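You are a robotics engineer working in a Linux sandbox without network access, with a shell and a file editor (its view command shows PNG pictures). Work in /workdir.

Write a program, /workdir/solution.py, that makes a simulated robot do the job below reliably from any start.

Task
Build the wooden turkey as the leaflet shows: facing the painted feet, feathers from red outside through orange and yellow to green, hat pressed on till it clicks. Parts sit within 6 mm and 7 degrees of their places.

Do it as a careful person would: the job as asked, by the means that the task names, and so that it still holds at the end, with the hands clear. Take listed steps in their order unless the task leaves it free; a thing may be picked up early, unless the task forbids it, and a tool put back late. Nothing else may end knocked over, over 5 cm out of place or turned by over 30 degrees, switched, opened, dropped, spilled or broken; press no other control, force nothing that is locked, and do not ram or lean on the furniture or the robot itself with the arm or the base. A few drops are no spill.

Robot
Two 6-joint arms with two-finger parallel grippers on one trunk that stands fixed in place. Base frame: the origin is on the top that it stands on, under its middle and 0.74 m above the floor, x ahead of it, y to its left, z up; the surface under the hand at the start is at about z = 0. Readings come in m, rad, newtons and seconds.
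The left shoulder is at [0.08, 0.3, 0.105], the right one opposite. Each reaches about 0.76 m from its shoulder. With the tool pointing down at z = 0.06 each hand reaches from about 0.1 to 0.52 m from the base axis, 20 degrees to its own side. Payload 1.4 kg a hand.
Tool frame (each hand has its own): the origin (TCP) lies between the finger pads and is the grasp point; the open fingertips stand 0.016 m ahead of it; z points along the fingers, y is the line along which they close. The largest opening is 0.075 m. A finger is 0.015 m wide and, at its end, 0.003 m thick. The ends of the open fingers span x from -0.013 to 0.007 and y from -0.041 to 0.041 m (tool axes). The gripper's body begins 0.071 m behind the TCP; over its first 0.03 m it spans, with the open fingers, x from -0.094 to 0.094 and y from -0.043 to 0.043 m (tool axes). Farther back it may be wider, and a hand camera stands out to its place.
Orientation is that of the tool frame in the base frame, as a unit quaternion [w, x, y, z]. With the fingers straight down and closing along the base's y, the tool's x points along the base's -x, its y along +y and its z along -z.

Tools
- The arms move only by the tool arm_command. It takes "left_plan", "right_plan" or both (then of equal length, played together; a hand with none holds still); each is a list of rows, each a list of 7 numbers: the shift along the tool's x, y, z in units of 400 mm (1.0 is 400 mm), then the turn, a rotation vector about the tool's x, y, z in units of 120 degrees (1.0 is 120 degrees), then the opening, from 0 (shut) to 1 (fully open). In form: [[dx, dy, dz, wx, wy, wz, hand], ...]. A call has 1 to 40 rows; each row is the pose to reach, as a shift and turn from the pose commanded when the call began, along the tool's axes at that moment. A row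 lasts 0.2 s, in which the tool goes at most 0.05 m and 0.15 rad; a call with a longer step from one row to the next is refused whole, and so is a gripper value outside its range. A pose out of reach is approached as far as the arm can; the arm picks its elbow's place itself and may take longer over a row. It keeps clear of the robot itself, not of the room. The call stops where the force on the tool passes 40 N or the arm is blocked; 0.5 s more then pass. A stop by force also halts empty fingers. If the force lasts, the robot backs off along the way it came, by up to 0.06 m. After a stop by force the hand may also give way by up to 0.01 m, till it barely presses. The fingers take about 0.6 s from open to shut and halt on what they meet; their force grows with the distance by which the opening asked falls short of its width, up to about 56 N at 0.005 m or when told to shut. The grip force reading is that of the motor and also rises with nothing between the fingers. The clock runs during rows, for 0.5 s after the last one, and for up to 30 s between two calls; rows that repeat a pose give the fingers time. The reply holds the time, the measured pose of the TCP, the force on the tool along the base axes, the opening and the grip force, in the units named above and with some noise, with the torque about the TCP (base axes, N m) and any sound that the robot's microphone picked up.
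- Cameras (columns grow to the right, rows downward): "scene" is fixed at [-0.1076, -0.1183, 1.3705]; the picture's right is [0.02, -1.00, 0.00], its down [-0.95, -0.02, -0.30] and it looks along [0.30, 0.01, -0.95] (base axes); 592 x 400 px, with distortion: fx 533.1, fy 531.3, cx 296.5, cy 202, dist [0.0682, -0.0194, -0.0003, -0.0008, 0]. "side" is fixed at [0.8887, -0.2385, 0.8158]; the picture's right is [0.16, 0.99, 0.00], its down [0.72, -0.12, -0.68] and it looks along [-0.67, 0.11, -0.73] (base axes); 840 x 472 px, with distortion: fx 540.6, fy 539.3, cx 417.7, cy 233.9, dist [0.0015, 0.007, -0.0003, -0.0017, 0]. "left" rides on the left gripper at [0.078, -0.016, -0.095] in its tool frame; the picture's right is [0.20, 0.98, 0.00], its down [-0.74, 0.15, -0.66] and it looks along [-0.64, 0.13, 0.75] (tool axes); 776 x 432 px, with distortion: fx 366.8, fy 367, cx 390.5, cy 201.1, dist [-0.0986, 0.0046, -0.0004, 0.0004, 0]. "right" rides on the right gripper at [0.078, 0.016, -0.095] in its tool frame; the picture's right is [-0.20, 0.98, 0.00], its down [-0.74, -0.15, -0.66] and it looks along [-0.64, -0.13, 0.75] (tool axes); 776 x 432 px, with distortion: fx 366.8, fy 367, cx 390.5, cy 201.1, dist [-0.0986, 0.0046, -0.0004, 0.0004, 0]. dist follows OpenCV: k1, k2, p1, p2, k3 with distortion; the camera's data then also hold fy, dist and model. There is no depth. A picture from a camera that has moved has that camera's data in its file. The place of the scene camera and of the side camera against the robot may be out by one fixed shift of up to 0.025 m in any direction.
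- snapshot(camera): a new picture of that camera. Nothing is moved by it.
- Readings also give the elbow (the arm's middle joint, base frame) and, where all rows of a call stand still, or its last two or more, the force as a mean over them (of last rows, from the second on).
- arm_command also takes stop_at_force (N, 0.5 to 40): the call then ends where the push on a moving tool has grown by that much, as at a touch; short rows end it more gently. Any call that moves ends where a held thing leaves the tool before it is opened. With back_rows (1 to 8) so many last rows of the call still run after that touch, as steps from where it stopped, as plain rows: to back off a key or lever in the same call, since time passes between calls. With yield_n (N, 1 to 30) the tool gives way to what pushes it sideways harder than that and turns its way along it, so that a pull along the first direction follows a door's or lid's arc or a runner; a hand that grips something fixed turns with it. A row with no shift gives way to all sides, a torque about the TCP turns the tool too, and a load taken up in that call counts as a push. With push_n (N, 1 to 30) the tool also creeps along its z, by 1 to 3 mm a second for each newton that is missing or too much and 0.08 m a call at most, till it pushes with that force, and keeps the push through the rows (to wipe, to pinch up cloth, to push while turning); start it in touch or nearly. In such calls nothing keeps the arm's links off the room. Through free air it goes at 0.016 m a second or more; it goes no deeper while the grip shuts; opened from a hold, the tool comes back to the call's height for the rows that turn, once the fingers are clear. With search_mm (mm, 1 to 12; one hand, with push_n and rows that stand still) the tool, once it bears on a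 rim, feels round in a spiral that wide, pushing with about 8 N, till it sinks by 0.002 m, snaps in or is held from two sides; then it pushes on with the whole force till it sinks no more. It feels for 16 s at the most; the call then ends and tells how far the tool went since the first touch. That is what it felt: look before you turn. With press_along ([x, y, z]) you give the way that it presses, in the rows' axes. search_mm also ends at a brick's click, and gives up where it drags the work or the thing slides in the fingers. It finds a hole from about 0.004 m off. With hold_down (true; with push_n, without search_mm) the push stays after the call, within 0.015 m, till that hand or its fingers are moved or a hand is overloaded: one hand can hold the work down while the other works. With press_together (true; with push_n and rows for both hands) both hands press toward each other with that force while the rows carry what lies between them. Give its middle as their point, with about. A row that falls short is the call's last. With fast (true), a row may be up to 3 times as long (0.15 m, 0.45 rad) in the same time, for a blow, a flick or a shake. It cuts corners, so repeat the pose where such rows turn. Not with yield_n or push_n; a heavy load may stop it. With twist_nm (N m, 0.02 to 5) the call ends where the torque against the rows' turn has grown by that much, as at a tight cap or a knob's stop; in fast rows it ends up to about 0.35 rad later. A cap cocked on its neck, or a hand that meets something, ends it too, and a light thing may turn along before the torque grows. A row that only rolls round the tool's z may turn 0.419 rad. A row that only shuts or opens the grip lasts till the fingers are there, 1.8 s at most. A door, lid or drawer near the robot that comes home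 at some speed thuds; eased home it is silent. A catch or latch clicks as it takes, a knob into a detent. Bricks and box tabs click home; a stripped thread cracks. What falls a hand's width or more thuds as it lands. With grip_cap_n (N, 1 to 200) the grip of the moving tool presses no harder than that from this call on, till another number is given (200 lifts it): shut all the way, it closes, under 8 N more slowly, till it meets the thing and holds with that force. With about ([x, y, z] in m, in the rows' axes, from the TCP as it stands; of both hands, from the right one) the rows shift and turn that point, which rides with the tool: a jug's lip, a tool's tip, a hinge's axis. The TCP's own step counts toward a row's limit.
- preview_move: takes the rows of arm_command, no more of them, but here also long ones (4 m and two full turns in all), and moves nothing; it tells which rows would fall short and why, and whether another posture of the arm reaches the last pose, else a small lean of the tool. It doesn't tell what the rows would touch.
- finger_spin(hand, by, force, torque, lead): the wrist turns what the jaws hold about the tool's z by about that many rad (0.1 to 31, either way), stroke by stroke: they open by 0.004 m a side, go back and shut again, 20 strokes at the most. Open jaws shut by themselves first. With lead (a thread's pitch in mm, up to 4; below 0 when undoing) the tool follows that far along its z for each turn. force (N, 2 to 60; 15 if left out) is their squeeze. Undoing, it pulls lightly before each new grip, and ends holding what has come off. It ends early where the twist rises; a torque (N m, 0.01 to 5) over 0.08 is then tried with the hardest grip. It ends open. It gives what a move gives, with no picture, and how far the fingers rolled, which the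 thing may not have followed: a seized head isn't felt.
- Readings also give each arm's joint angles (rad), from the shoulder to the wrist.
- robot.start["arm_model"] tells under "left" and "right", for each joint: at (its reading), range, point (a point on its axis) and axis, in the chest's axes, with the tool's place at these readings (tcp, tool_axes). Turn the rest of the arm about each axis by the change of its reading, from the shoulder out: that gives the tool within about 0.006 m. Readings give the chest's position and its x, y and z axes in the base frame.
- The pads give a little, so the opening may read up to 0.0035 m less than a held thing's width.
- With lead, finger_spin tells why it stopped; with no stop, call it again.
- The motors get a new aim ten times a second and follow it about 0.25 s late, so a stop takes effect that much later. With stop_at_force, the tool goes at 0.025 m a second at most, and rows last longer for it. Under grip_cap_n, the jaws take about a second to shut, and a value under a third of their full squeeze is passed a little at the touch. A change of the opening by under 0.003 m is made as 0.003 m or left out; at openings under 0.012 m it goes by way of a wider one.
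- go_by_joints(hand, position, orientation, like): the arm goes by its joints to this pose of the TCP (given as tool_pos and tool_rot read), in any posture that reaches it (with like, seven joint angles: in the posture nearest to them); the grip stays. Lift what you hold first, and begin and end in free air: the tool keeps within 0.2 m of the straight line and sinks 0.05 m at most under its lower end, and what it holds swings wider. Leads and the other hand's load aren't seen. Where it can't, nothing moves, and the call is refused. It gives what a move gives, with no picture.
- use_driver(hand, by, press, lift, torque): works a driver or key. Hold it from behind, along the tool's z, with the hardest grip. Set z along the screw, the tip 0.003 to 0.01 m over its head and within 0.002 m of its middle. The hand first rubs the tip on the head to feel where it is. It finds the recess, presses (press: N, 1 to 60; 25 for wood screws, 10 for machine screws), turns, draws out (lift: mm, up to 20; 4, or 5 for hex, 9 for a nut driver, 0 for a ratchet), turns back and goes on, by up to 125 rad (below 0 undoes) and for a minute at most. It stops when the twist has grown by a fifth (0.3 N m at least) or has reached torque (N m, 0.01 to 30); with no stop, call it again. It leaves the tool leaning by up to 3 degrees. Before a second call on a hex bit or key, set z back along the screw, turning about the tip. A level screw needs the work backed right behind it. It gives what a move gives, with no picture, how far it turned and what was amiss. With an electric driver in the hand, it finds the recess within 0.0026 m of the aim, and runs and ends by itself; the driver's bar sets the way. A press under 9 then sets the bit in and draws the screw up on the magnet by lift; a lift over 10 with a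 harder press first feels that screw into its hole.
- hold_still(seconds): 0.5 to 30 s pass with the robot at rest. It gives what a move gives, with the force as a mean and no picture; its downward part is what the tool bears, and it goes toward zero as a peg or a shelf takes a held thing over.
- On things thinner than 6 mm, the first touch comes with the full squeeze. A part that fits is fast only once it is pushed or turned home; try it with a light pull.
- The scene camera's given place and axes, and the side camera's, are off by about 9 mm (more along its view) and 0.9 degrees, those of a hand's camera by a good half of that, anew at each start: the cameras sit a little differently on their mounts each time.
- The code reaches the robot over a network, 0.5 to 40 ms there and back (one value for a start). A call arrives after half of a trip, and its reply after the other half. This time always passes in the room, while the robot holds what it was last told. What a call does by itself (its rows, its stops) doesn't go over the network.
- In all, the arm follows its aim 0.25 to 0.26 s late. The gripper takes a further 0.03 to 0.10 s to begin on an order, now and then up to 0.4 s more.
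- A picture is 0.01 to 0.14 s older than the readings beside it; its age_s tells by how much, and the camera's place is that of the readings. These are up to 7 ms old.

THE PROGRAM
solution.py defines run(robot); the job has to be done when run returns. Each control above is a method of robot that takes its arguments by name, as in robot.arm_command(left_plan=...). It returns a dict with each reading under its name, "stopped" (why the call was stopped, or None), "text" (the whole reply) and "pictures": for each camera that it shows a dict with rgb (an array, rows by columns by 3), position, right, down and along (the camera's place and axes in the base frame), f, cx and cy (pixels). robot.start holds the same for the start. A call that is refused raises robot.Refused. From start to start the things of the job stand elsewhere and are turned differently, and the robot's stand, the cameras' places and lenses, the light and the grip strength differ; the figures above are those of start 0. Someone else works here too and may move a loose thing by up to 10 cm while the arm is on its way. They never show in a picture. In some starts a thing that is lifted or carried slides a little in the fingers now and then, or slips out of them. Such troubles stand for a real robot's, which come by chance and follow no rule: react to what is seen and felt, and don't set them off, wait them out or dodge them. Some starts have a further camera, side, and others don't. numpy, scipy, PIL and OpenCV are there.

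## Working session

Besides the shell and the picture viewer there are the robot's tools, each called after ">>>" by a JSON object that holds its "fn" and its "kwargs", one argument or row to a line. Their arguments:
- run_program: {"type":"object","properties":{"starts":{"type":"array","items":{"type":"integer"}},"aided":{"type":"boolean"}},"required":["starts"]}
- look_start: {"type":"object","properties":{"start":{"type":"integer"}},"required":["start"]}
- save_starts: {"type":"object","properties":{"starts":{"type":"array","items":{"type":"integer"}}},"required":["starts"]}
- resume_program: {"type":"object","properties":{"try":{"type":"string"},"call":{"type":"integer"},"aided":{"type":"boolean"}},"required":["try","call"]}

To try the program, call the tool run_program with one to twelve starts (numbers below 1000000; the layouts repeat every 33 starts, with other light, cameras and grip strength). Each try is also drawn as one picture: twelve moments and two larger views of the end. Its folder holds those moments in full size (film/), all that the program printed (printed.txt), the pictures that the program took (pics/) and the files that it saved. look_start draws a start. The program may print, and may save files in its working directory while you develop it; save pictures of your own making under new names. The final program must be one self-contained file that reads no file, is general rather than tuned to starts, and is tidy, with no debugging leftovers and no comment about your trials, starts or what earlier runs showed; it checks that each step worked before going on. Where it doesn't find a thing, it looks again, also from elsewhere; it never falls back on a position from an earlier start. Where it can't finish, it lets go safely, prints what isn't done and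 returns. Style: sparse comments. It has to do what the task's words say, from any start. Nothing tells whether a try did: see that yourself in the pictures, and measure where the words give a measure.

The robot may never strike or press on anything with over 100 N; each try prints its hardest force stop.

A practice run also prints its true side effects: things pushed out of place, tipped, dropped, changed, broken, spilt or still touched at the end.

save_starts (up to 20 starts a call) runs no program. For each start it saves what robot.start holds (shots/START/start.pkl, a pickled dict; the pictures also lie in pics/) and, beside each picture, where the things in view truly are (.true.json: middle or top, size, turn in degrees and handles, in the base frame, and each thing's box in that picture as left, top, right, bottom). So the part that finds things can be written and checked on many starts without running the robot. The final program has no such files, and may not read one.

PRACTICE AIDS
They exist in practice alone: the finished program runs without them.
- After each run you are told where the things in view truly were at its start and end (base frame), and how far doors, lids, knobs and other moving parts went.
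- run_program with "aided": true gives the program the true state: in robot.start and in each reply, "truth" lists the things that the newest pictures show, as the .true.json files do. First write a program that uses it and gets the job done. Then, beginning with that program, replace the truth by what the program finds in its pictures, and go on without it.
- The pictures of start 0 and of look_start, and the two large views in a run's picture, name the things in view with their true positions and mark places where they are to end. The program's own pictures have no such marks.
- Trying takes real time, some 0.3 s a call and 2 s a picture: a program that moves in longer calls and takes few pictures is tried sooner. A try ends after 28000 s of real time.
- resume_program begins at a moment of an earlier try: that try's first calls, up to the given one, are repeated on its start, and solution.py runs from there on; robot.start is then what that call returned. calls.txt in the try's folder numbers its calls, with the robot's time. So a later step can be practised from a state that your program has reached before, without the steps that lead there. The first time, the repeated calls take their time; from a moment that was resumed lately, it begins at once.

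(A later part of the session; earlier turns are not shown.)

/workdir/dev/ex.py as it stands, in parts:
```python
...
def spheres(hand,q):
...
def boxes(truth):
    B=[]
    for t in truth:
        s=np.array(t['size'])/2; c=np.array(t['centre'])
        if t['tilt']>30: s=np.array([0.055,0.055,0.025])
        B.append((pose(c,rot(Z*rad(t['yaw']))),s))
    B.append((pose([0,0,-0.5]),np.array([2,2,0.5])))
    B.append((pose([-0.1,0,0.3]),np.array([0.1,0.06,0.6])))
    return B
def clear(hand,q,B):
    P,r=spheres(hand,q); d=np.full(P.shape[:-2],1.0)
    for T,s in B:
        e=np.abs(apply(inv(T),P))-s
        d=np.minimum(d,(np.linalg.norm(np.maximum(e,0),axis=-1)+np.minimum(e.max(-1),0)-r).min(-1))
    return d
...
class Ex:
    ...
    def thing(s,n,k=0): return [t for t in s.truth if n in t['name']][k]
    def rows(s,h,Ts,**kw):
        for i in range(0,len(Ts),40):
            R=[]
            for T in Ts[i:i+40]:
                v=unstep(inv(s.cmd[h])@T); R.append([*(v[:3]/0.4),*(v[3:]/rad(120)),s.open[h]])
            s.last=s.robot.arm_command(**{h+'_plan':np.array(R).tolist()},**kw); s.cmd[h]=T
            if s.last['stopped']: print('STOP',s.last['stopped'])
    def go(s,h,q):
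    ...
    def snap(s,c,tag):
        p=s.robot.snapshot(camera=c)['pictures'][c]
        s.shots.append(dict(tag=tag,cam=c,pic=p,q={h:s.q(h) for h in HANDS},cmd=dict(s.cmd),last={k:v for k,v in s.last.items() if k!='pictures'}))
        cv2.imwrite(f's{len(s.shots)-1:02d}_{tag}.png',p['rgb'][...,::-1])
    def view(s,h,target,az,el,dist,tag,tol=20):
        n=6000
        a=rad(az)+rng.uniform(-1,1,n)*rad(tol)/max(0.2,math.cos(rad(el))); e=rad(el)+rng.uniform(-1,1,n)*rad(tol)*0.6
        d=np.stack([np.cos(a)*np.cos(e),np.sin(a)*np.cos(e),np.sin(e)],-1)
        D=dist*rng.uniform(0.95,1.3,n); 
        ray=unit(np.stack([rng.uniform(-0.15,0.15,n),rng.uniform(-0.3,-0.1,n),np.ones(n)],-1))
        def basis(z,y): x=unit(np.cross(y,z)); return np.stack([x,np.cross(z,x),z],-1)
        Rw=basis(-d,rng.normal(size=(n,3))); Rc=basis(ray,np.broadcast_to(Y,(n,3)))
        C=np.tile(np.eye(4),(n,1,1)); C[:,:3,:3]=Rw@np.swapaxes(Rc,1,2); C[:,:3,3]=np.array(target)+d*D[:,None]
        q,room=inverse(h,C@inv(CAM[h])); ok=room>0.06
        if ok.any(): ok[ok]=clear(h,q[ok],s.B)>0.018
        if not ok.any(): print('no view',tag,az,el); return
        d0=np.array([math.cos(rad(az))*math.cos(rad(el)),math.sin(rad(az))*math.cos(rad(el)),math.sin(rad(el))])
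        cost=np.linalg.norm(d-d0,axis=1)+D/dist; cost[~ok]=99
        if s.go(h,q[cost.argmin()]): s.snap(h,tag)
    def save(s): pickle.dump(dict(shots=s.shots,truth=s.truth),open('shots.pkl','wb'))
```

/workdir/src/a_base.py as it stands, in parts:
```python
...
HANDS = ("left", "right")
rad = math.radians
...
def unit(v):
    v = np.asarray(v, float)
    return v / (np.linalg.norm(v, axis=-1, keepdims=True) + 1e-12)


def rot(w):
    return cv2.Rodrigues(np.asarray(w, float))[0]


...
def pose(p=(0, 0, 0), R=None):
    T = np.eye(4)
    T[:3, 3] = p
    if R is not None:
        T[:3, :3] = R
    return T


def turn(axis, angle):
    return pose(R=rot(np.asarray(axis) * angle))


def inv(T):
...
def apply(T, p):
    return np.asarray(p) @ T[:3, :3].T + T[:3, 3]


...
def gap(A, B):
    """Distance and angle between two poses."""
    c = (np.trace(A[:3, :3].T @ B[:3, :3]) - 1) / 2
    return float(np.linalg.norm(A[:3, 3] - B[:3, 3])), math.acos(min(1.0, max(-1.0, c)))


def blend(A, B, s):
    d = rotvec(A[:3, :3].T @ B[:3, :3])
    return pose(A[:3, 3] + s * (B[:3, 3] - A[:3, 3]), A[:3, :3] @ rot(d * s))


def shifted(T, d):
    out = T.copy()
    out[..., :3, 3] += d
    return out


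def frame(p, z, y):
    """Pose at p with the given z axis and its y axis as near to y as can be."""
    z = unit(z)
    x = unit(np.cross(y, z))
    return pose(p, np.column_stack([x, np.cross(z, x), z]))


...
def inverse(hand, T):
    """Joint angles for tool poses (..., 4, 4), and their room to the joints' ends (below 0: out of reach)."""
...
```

View /workdir/dev/a.png

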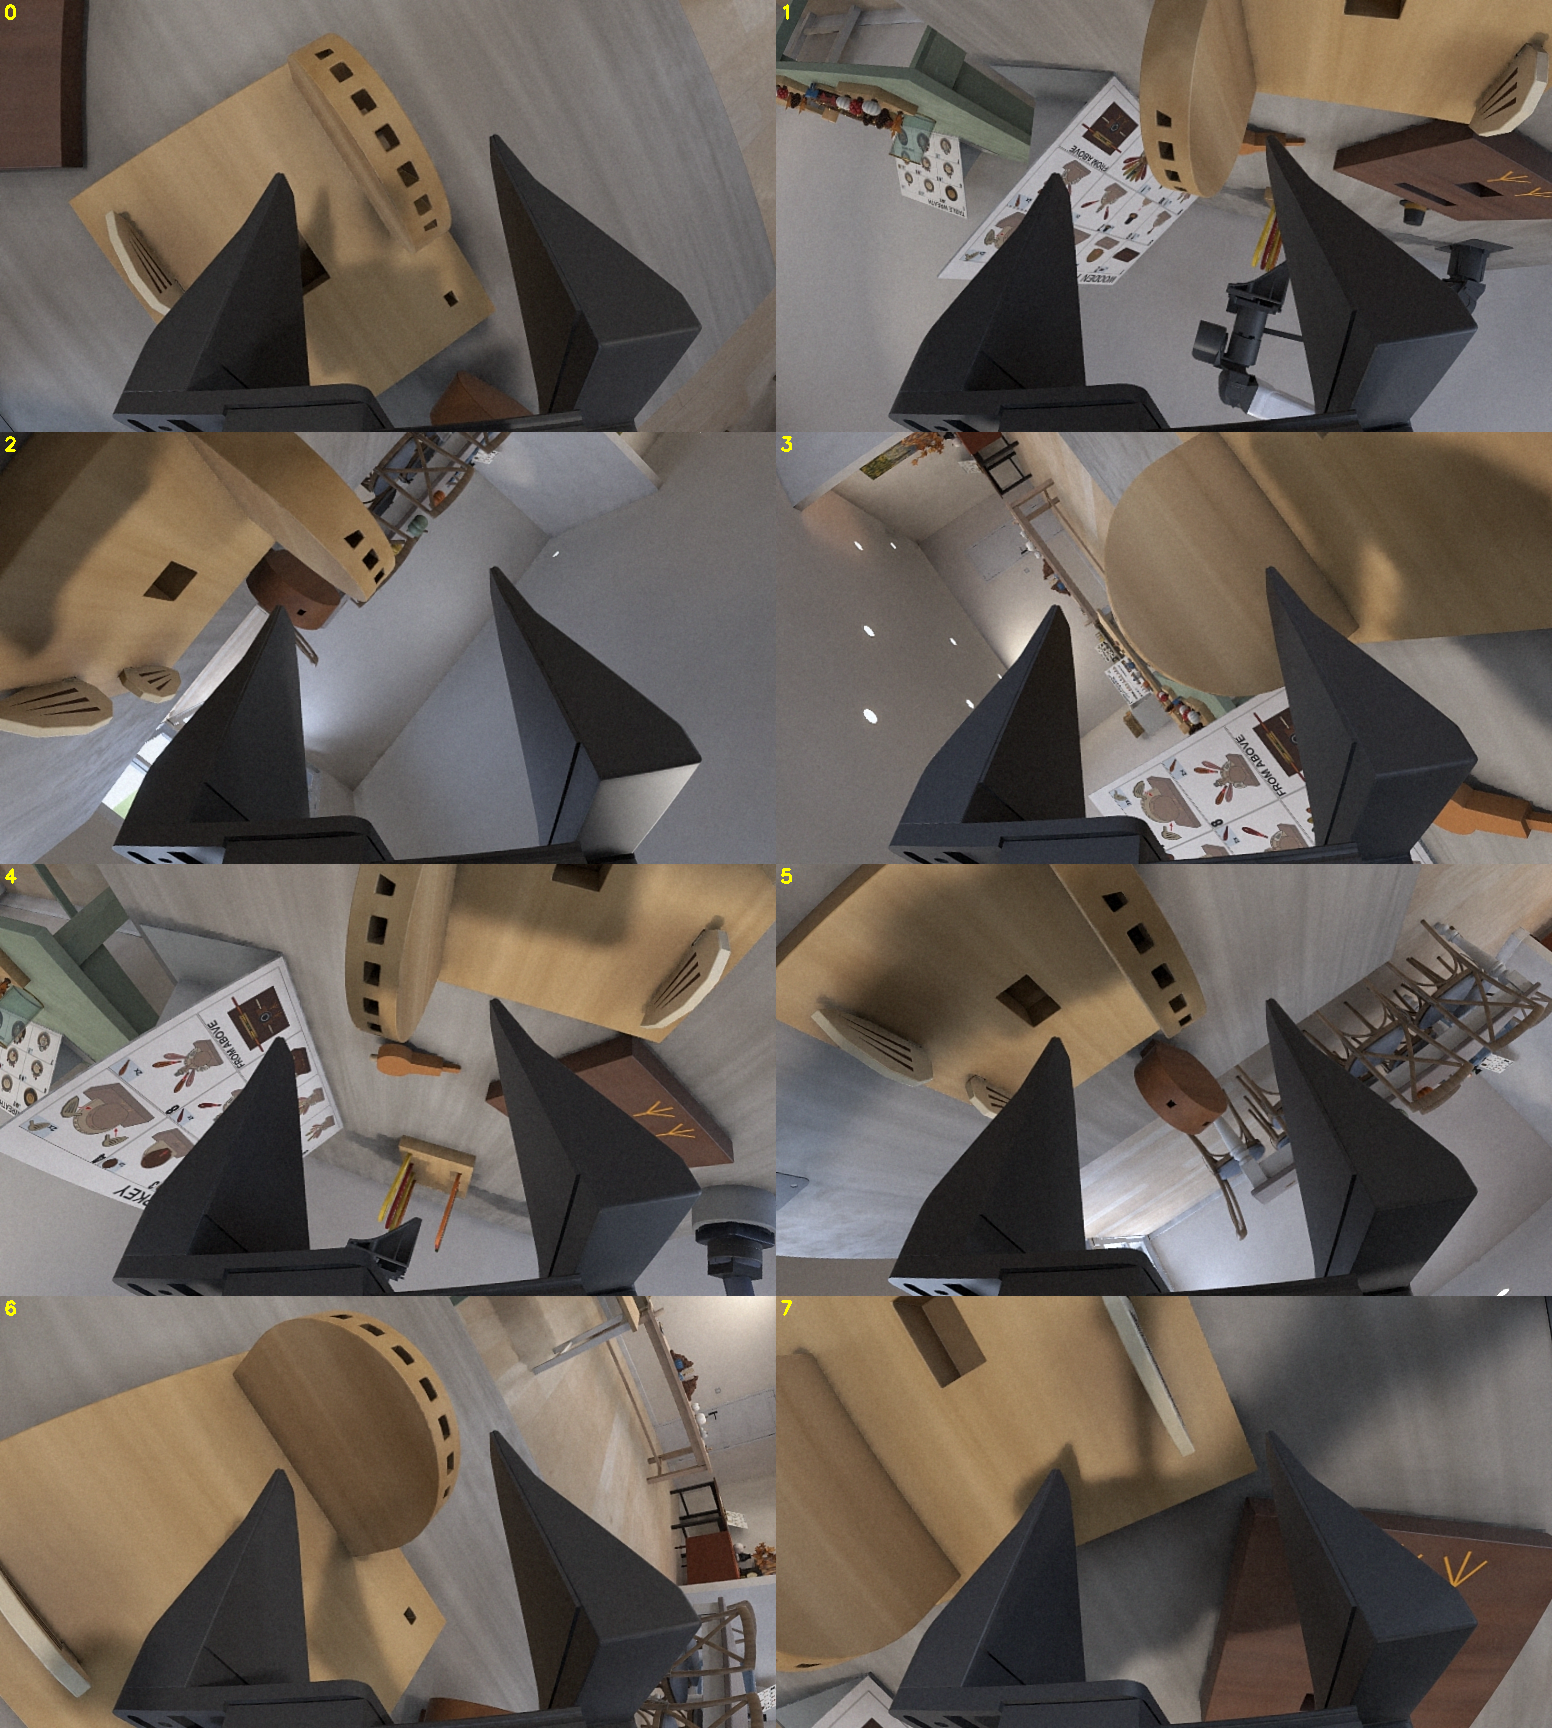

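View /workdir/dev/b.png

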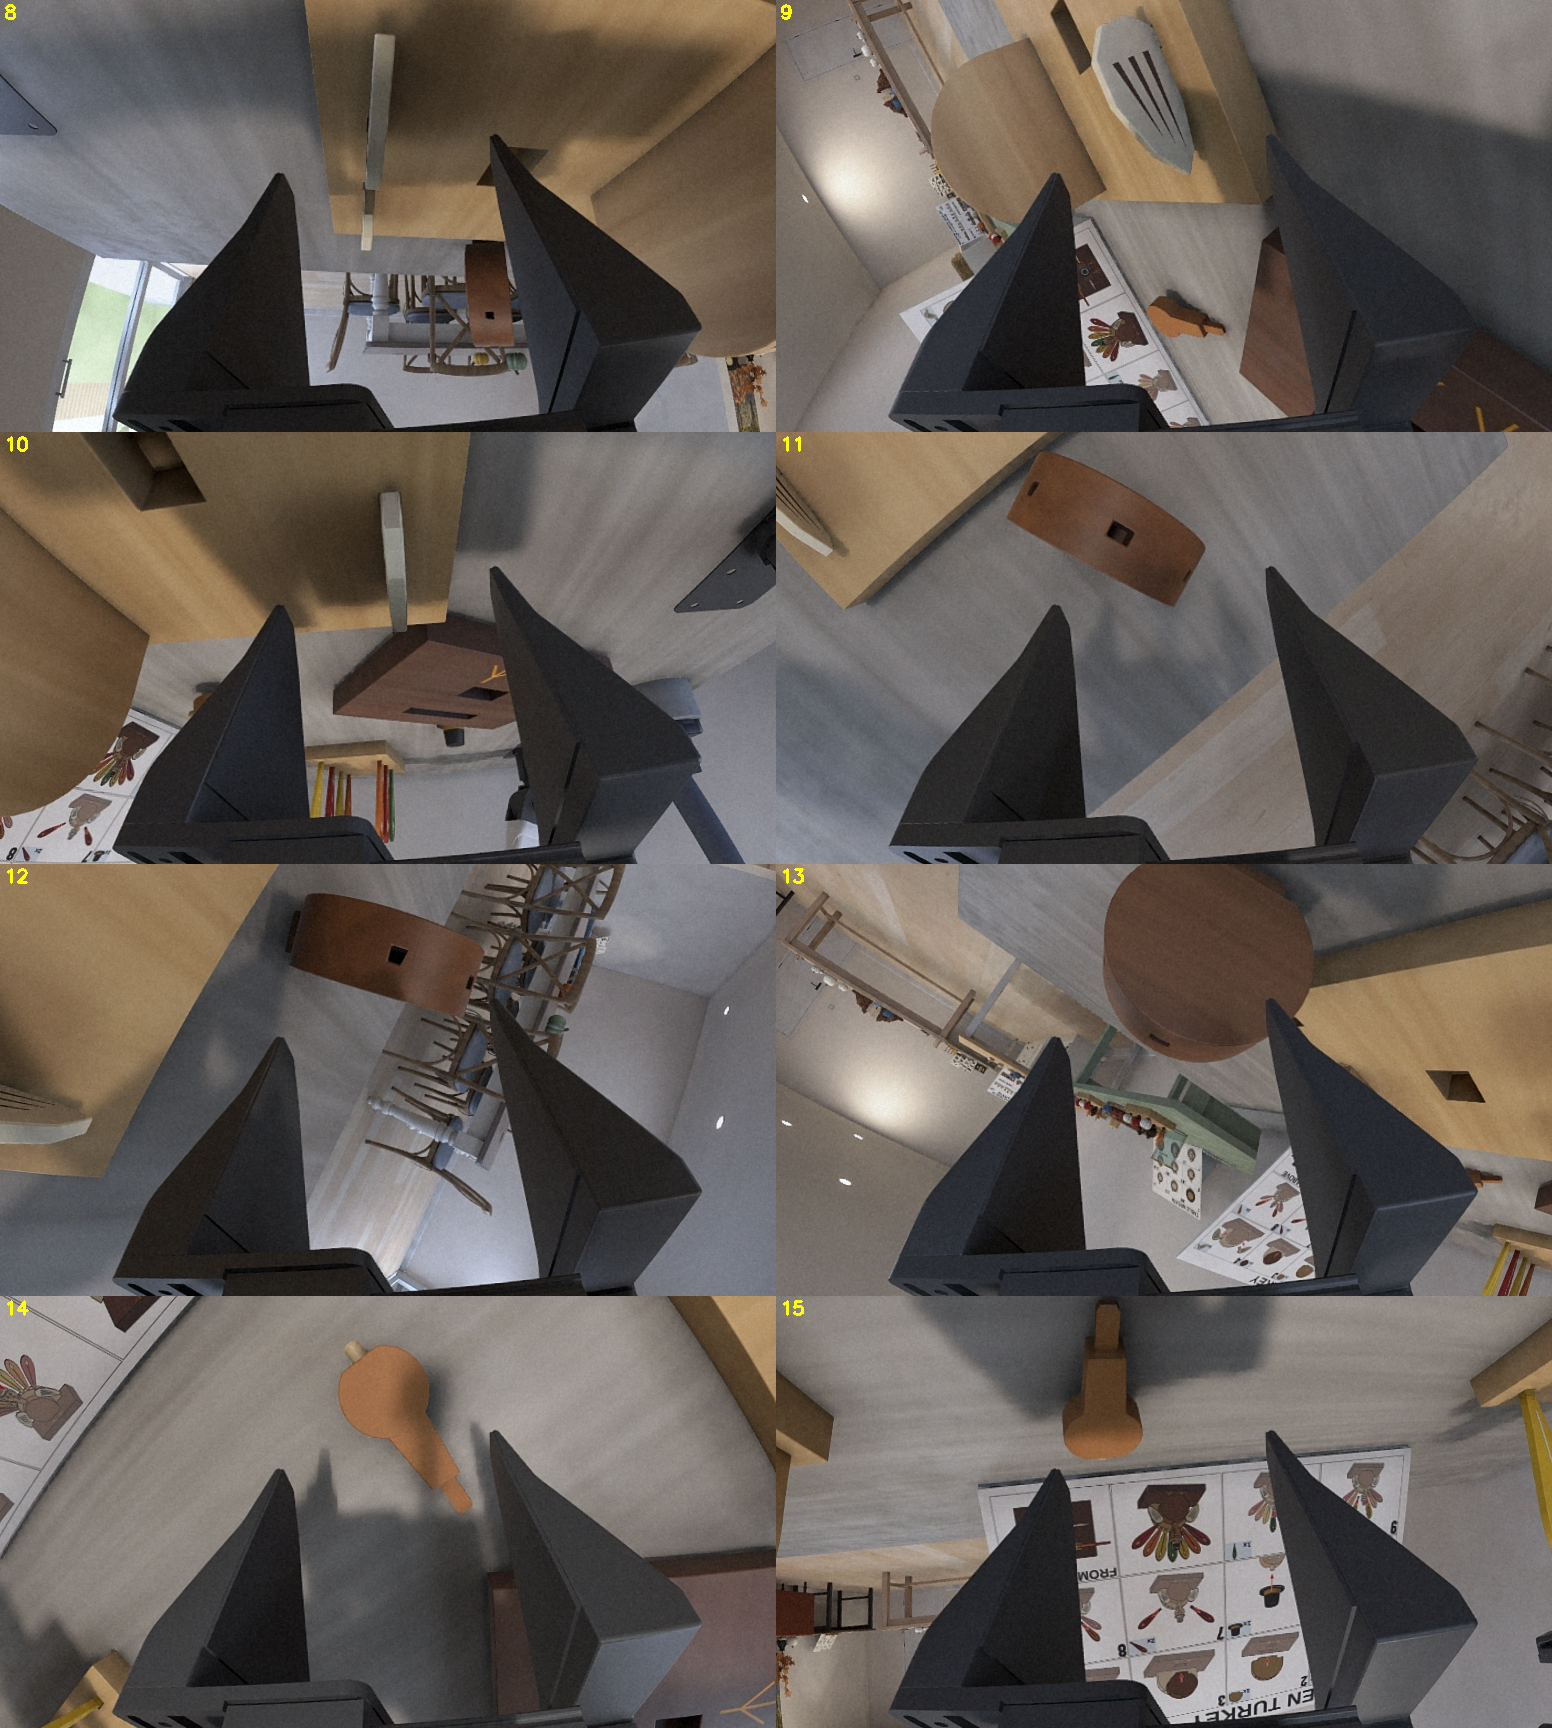

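View /workdir/dev/c.png

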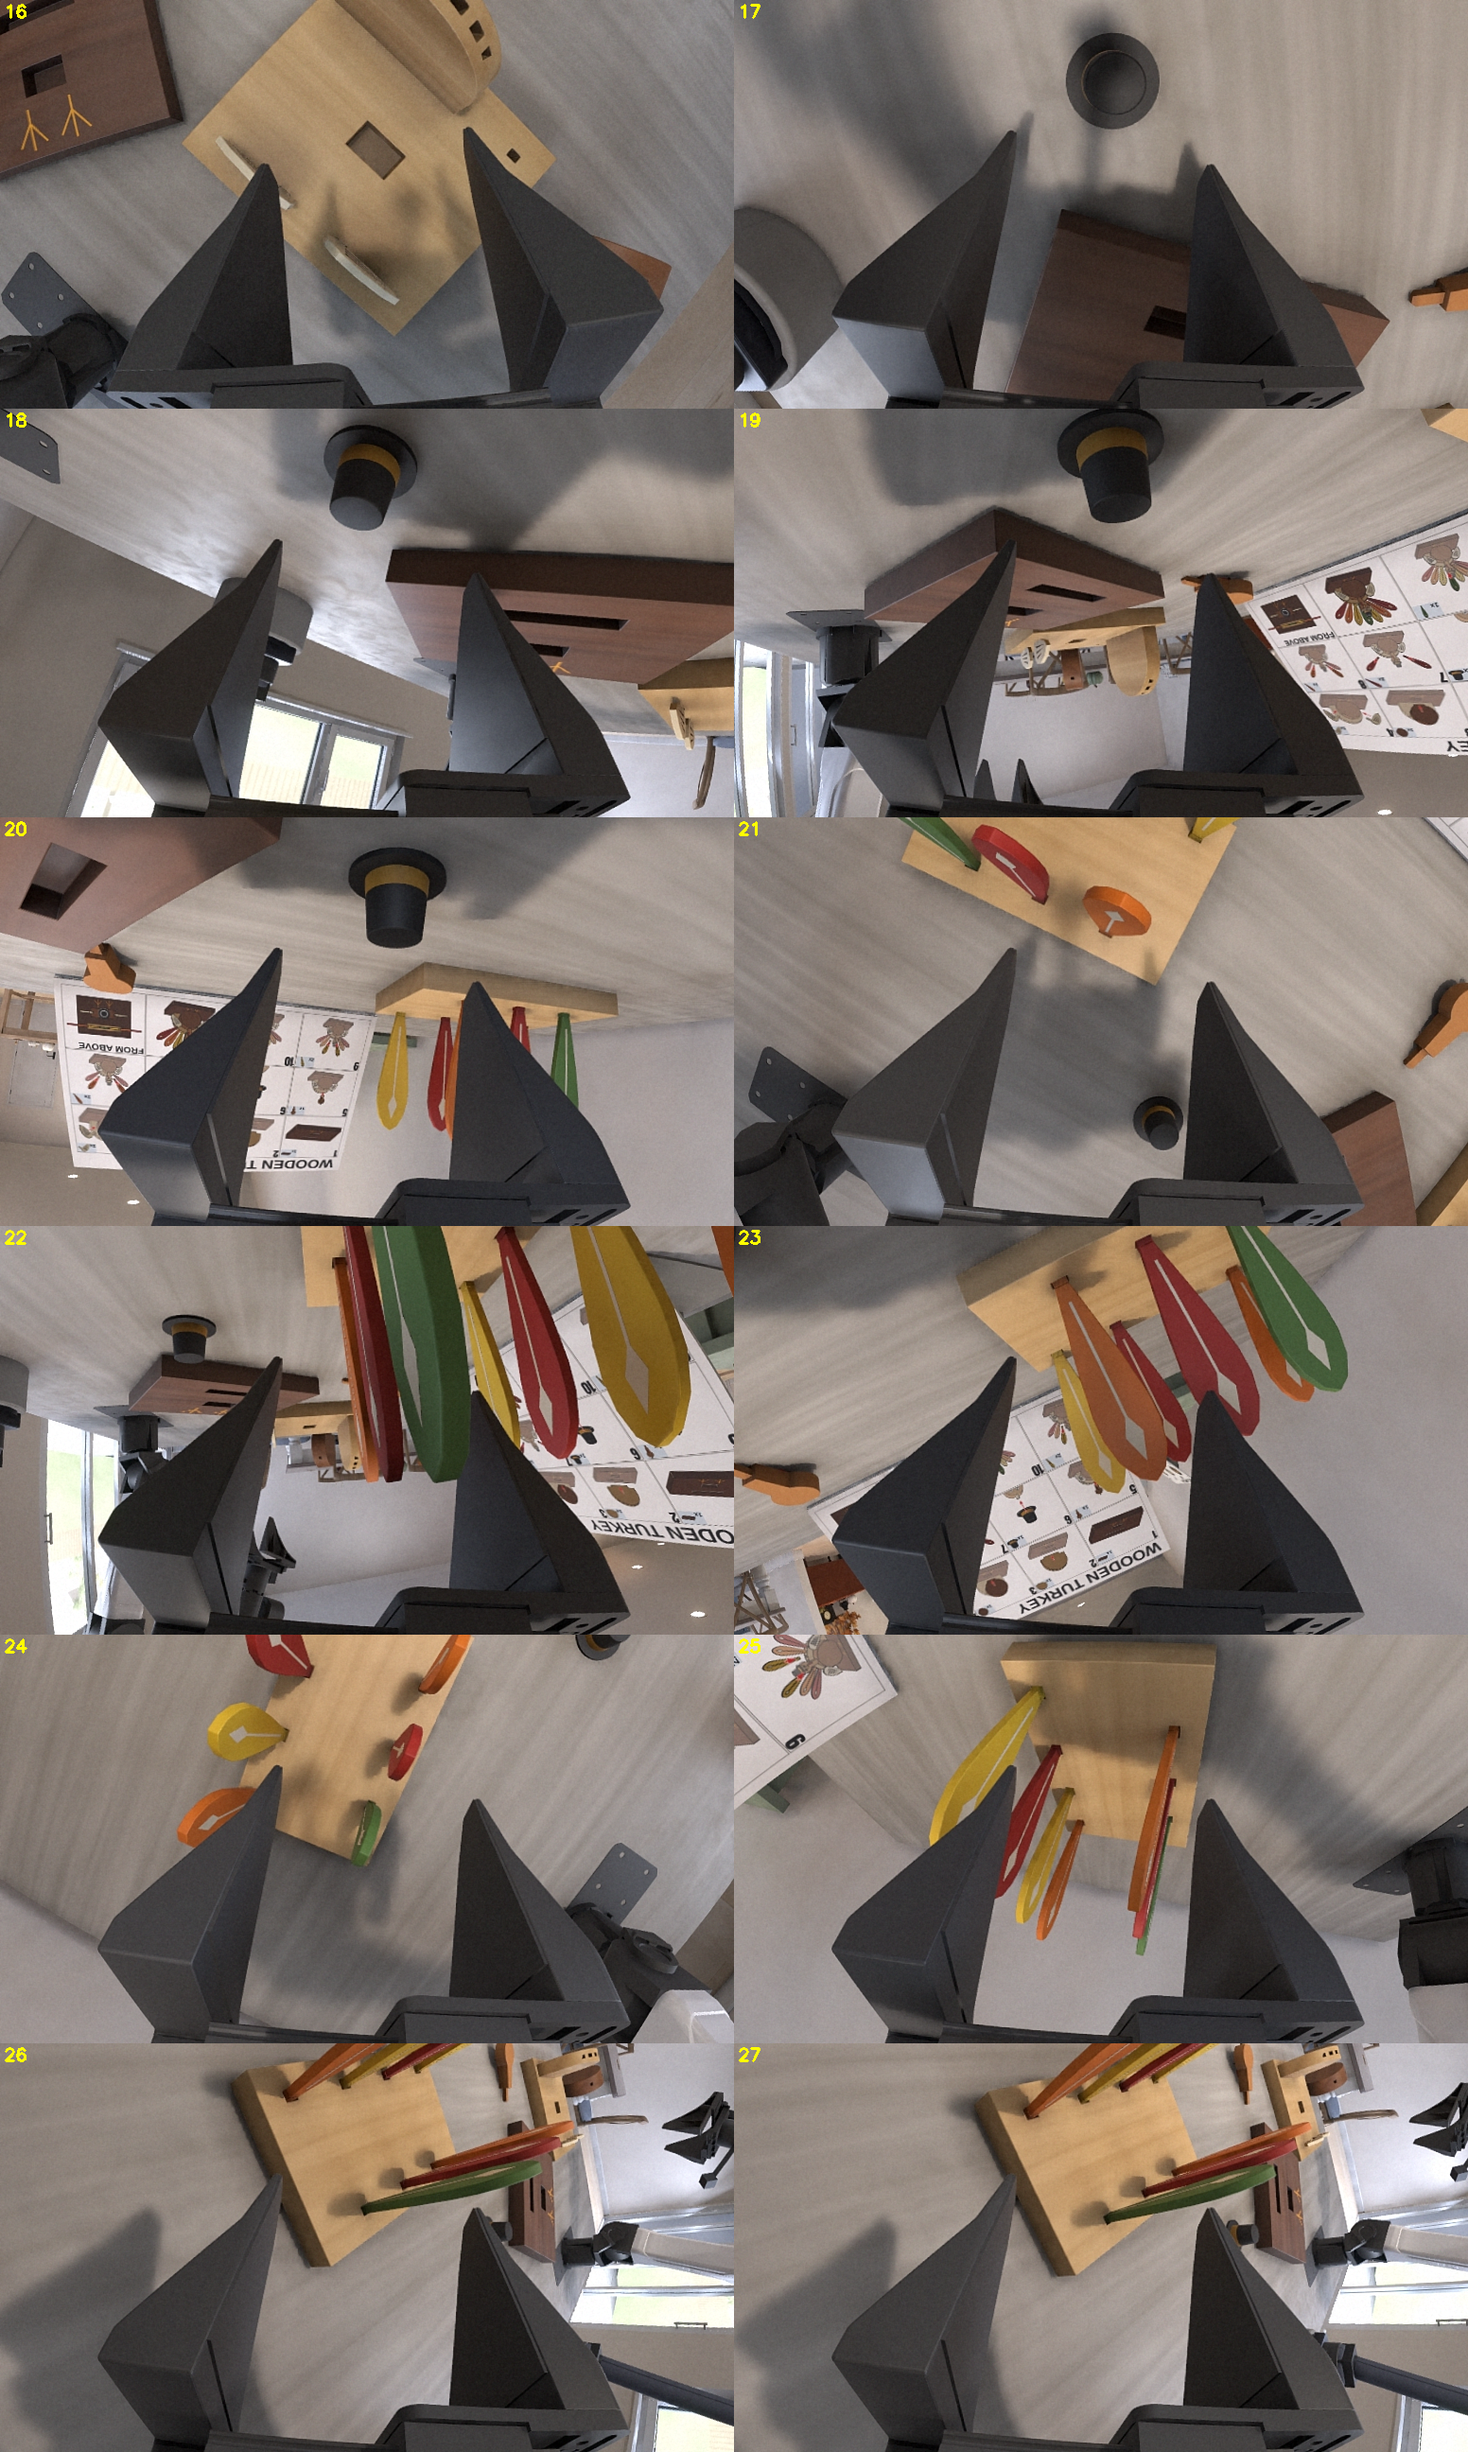

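View /workdir/dev/d.png

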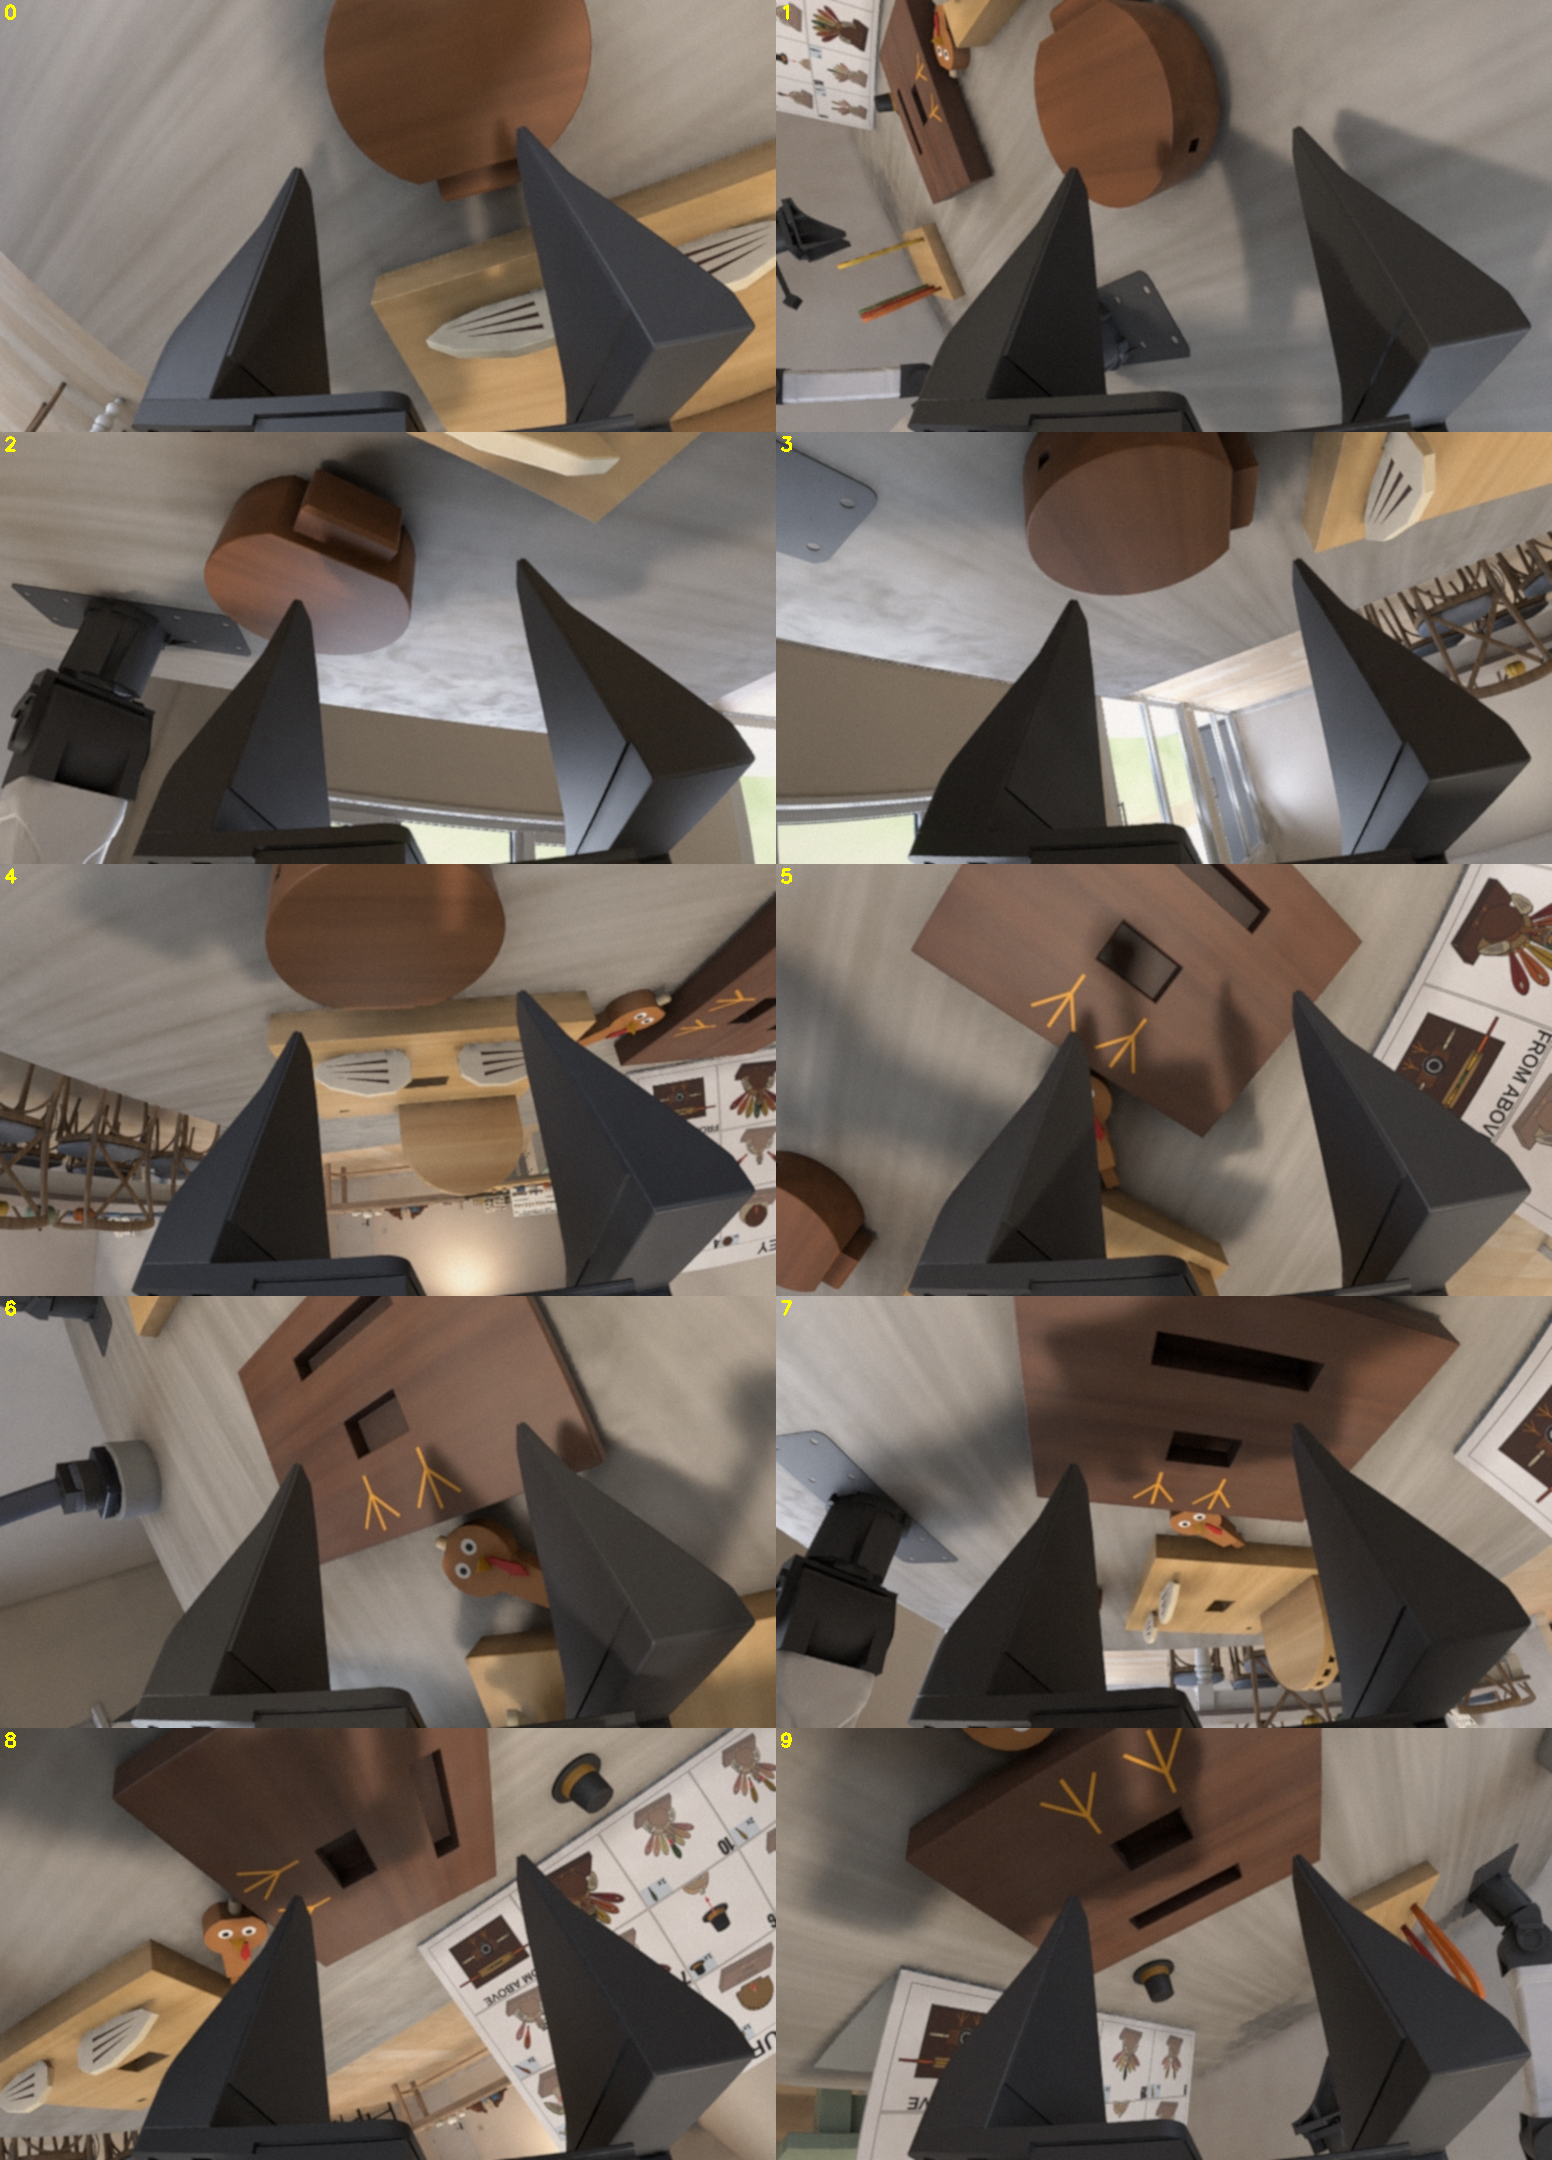

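```bash
cd /workdir; cat > dev/t2.py <<'E'
import sys; sys.path.insert(0,'/workdir/dev')
from ex import *
np.set_printoptions(precision=1,suppress=True,linewidth=170)
for r in ['005_start16','005_start4']:
  D=pickle.load(open(f'runs/{r}/shots.pkl','rb'))
  for k,s in enumerate(D['shots']):
    if k%2: continue
    h=s['cam']; qc=inverse(h,s['cmd'][h])[0]; L=s['last']
    p=s['pic']; C=pose(p['position'],np.column_stack([p['right'],p['down'],p['along']]))
    print(k,h[0],'dq mrad',(s['q'][h]-qc)*1000,'dp mm',(np.array(L[h+'_tool_pos'])-s['cmd'][h][:3,3])*1000, 'F',np.array(L[h+'_wrist_force']))
  print({k:v for k,v in p.items() if k in('f','fy','cx','cy','dist')})
E
python3 dev/t2.py
```

```text
0 r dq mrad [  9.8 -17.3  12.4  -6.6  -3.1  13.4] dp mm [-1.   5.4  2.8] F [-1.4  1.3 -0.6]
2 r dq mrad [ -5.8 -11.9 -17.1  -3.2 -15.1 -12.6] dp mm [3.3 1.2 6.6] F [0.6 1.5 1.4]
4 r dq mrad [  1.8 -14.2  17.   -8.8   9.6   4. ] dp mm [-2.7 -0.2 -0.7] F [-2.   0.9 -1.4]
6 r dq mrad [  8.1  -8.3  18.6   5.3 -10.6  -6.7] dp mm [-4.4  7.6 -3. ] F [-1.2  1.5  0. ]
8 r dq mrad [ -1.9 -12.    2.5   4.6 -11.9 -15.4] dp mm [-2.6  1.2  2. ] F [0.1 0.1 1.9]
10 r dq mrad [  3.7  -8.   15.3  -4.   12.6 -11.7] dp mm [-2.8 -0.6 -1.7] F [-0.8  0.7 -1.3]
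12 r dq mrad [ -7.8 -20.   15.1  -4.5 -11.5   4.1] dp mm [-2.9  1.5  1.8] F [-1.5  0.7 -0.6]
14 r dq mrad [ -6.  -13.4 -10.6   7.6 -14.8   4.6] dp mm [1.1 0.5 5.9] F [-1.3 -0.4  1.6]
16 r dq mrad [  7.6 -19.6  22.    1.1  19.7  20. ] dp mm [-4.   4.  -4.2] F [-2.4  2.  -0.8]
18 l dq mrad [ -5.9 -14.3 -12.9   8.4 -13.2   9.5] dp mm [ 2.2 -1.4  6.5] F [0.7 0.  1.7]
20 l dq mrad [  3.1  -5.7   5.7 -10.1 -12.6  12.1] dp mm [2.7 1.  0.7] F [ 0.2  3.2 -0.6]
22 l dq mrad [-11.7 -14.   23.4 -13.8 -14.9   2.7] dp mm [-2.7 -1.1 -3.4] F [-1.2 -1.4 -1.4]
24 l dq mrad [ -6.2 -12.5  -5.1 -12.3 -15.  -12. ] dp mm [2. 1. 3.] F [-0.5 -1.   1.3]
26 l dq mrad [ -3.5 -15.    2.2  -5.9 -13.9 -15. ] dp mm [-0.9 -1.2  0.5] F [0.3 0.  1.3]
{'f': 366.8, 'cx': 390.5, 'cy': 201.1, 'fy': 367.0, 'dist': array([-0.1,  0. , -0. ,  0. ,  0. ])}
0 r dq mrad [  6.2  15.1  -3.1 -13.4 -13.4  12.8] dp mm [ 5.   0.8 -4.8] F [ 2.6 -2.  -0.6]
2 r dq mrad [ -7.2  16.9  -8.1  -6.7 -14.   -7.4] dp mm [ 2.2 -2.  -2.9] F [ 1.6 -3.   1.2]
4 r dq mrad [  2.5  -7.8 -14.7  16.  -14.6 -11.7] dp mm [2.6 0.6 5.3] F [-0.2  0.1  0.9]
6 r dq mrad [  7.7 -15.6  -9.8 -11.2  22.7 -12.5] dp mm [ 1.1 -0.5  3.2] F [-0.3  0.7  0.1]
8 r dq mrad [  9.9  11.8 -11.8   8.2  13.4  10.8] dp mm [ 0.9  1.2 -0.2] F [0.5 1.5 1.5]
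{'f': 366.8, 'cx': 390.5, 'cy': 201.1, 'fy': 367.0, 'dist': array([-0.1,  0. , -0. ,  0. ,  0. ])}
```

```bash
cd /workdir; python3 - <<'E'
s=open('dev/ex.py').read()
s=s.replace("    B.append((pose([0,0,-0.5])","    B.append((pose([0,1.0,0]),np.array([2,0.5,2])))\n    B.append((pose([0,0,-0.5])")
s=s.replace("if ok.any(): ok[ok]=clear(h,q[ok],s.B)>0.018","o='left' if h=='right' else 'right'; P,r=spheres(o,s.q(o))\n        if ok.any(): ok[ok]=clear(h,q[ok],s.B+[(pose(p),np.ones(3)*x*0.9) for p,x in zip(P,r)]+[(pose(target),np.ones(3)*0.05)])>0.018")
s=s.replace("    def save(s)","""    def lin(s,h,T,v=0.02,**kw):
        d,a=gap(s.cmd[h],T); n=int(max(d/v,a/0.1))+1
        s.rows(h,[blend(s.cmd[h],T,(i+1)/n) for i in range(n)]+[T]*3,**kw)
    def grip(s,h,o): s.open[h]=o; s.rows(h,[s.cmd[h]]*6); print('grip',s.last[h+'_gripper_width'],s.last[h+'_gripper_force'])
    def save(s)""")
open('dev/ex.py','w').write(s)
E
cat > solution.py <<'E'
import sys; sys.path.insert(0,'/workdir/dev')
from ex import *
def run(robot):
    e=Ex(robot)
    R,L='right','left'
    e.go(L,np.array([0,-0.3,1.7,1.2,0,0]))
    for y in (0.03,-0.2):
        e.view(R,[0.65,y,0.14],180,35,0.2,'leaflet',tol=12)
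    e.view(R,[0.6,-0.2,0.07],180,35,0.14,'leaflet',tol=12)
    e.go(R,np.array([0,-0.3,1.7,1.2,0,0]))
    for o in (1,0.6,0.3,0):
        for h in HANDS: e.grip(h,o); e.snap(h,'fingers')
    e.grip(L,1); e.grip(R,0.7)
    show={R:frame([0.3,-0.03,0.22],[0.6,0.6,-0.5],[-1,1,0]), L:frame([0.3,0.03,0.24],[0.6,-0.6,-0.5],[1,1,0])}
    park=np.array([0,-0.3,1.7,1.2,0,0])
    e.go(R,inverse(R,show[R])[0])
    c=apply(show[R],[-0.02,0,-0.06])
    for az,el in ((135,10),(45,0),(90,-20),(100,50)): e.view(L,c,az,el,0.24,'gripper'); e.snap('side','side')
    e.go(L,park)
    def pull(h,name,k,dz,tilt=0,dx=0):
        o=L if h==R else R
        t=e.thing(name,k); Tt=pose(t['centre'],rot(Z*rad(t['yaw'])))
        best=None
        for sg in (1,-1):
            for a in np.arange(-40,41,5):
                G=Tt@pose([dx,0,dz])@turn(Y,rad(a))@frame([0,0,0],-Z,sg*Y)
                room=min(inverse(h,G)[1],inverse(h,shifted(G,[0,0,0.06]))[1])
                if room>0.03 and (best is None or abs(a)<best[0]): best=(abs(a),G)
        G=best[1]; print(name,best[0])
        e.grip(h,0.6)
        e.go(h,inverse(h,shifted(G,[0,0,0.06]))[0]); e.lin(h,G); e.snap(h,name+'pre'); e.grip(h,0); e.snap(h,name+'grip'); e.lin(h,shifted(G,[0,0,0.06]))
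        e.go(h,park); e.snap(h,name+'held')
        q=inverse(h,show[h])[0]; e.go(h,q); e.snap(h,name+'held')
        P=show[h]@inv(G)@Tt; c=P[:3,3]-P[:3,2]*t['size'][2]*0.2
        n=P[:3,1]*np.sign(P[1,1])*(1 if h==R else -1)
        for d in (n,n-P[:3,2]*0.7,n*0.5-P[:3,2]):
            d=unit(d); e.view(o,c,math.degrees(math.atan2(d[1],d[0])),math.degrees(math.asin(d[2])),0.2 if name!='wing' else 0.16,name)
        e.go(o,park)
        e.go(h,park)
        e.go(h,inverse(h,shifted(G,[0,0,0.06]))[0])
        return G
    G=pull(R,'wing',0,0.012); e.lin(R,shifted(G,[0,0,0.03])); e.grip(R,0.6); e.go(R,park)
    G=pull(L,'orange',1,0.045); e.lin(L,shifted(G,[0,0,0.03])); e.grip(L,0.6); e.go(L,park)
    G=pull(R,'tail',0,0.03)
    e.save()
E
```

```text
(no output)
```

>>> {"fn": "run_program", "kwargs": {
  "starts": [16],
  "aided": true
}}

```text
start 16: the program crashed; ended at 148 s after 78 calls; force stops 0; side effects: none; picture: runs/006_start16/film.png
truly, at the start (base frame, m): turkey stand middle [0.236, -0.114, 0.013], turned -32.0 degrees; tail block middle [0.445, -0.331, 0.069], turned -90.0 degrees; turkey body middle [0.419, -0.551, 0.053], turned -67.0 degrees; turkey wing middle [0.295, -0.316, 0.032], turned 90.0 degrees; turkey wing middle [0.295, -0.425, 0.032], turned -90.0 degrees; turkey head middle [0.448, -0.113, 0.009], turned 88.0 degrees; red feather middle [0.34, 0.242, 0.076], turned -83.0 degrees; orange feather middle [0.42, 0.333, 0.076], turned -83.0 degrees; yellow feather middle [0.441, 0.17, 0.076], turned -83.0 degrees; green feather middle [0.334, 0.295, 0.076], turned -83.0 degrees; yellow feather middle [0.426, 0.279, 0.076], turned -83.0 degrees; orange feather middle [0.346, 0.188, 0.076], turned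 -83.0 degrees; red feather middle [0.432, 0.225, 0.076], turned -83.0 degrees; turkey hat middle [0.234, 0.062, 0.015], turned -68.0 degrees; feather holder middle [0.382, 0.247, 0.011], turned -83.0 degrees; parts holder middle [0.37, -0.37, 0.013], turned -90.0 degrees
truly, at the end (base frame, m): turkey stand middle [0.236, -0.114, 0.013], turned -32.0 degrees; tail block middle [0.446, -0.331, 0.069], turned -90.0 degrees; turkey body middle [0.419, -0.551, 0.053], turned -67.0 degrees; turkey wing middle [0.297, -0.309, 0.037], turned 90.0 degrees; turkey wing middle [0.296, -0.424, 0.032], turned -90.0 degrees; turkey head middle [0.448, -0.113, 0.009], turned 88.0 degrees; red feather middle [0.336, 0.245, 0.076], turned -82.0 degrees; orange feather middle [0.421, 0.334, 0.076], turned -82.0 degrees; yellow feather middle [0.445, 0.172, 0.076], turned -82.0 degrees; green feather middle [0.336, 0.295, 0.076], turned -82.0 degrees; yellow feather middle [0.429, 0.28, 0.076], turned -82.0 degrees; orange feather middle [0.343, 0.184, 0.076], turned -82.0 degrees; red feather middle [0.437, 0.23, 0.076], turned -82.0 degrees; turkey hat middle [0.234, 0.062, 0.015], turned -68.0 degrees; feather holder middle [0.385, 0.247, 0.011], turned -82.0 degrees; parts holder middle [0.371, -0.37, 0.013], turned -90.0 degrees
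no view leaflet 180 35
no view leaflet 180 35
no view leaflet 180 35
grip 0.0751 0.2
grip 0.0751 0.0
grip 0.045 0.0
grip 0.045 0.0
grip 0.023 0.1
grip 0.023 0.2
grip 0.0 44.3
grip 0.0 44.5
grip 0.0747 0.1
grip 0.052 0.1
wing 0
grip 0.0452 0.0
grip 0.005 58.3
no view wing 135.0 3.7309350020118527e-31
no view wing 75.12871556565568 -27.00553736614133
grip 0.0452 0.0
orange 5
grip 0.0446 0.1
grip 0.005 57.7
grip 0.045 0.1
Traceback (most recent call last):
  File "solution.py", line 44, in run
    G=pull(R,'tail',0,0.03)
  File "solution.py", line 29, in pull
    G=best[1]; print(name,best[0])
      ~~~~^^^
TypeError: 'NoneType' object is not subscriptable
```

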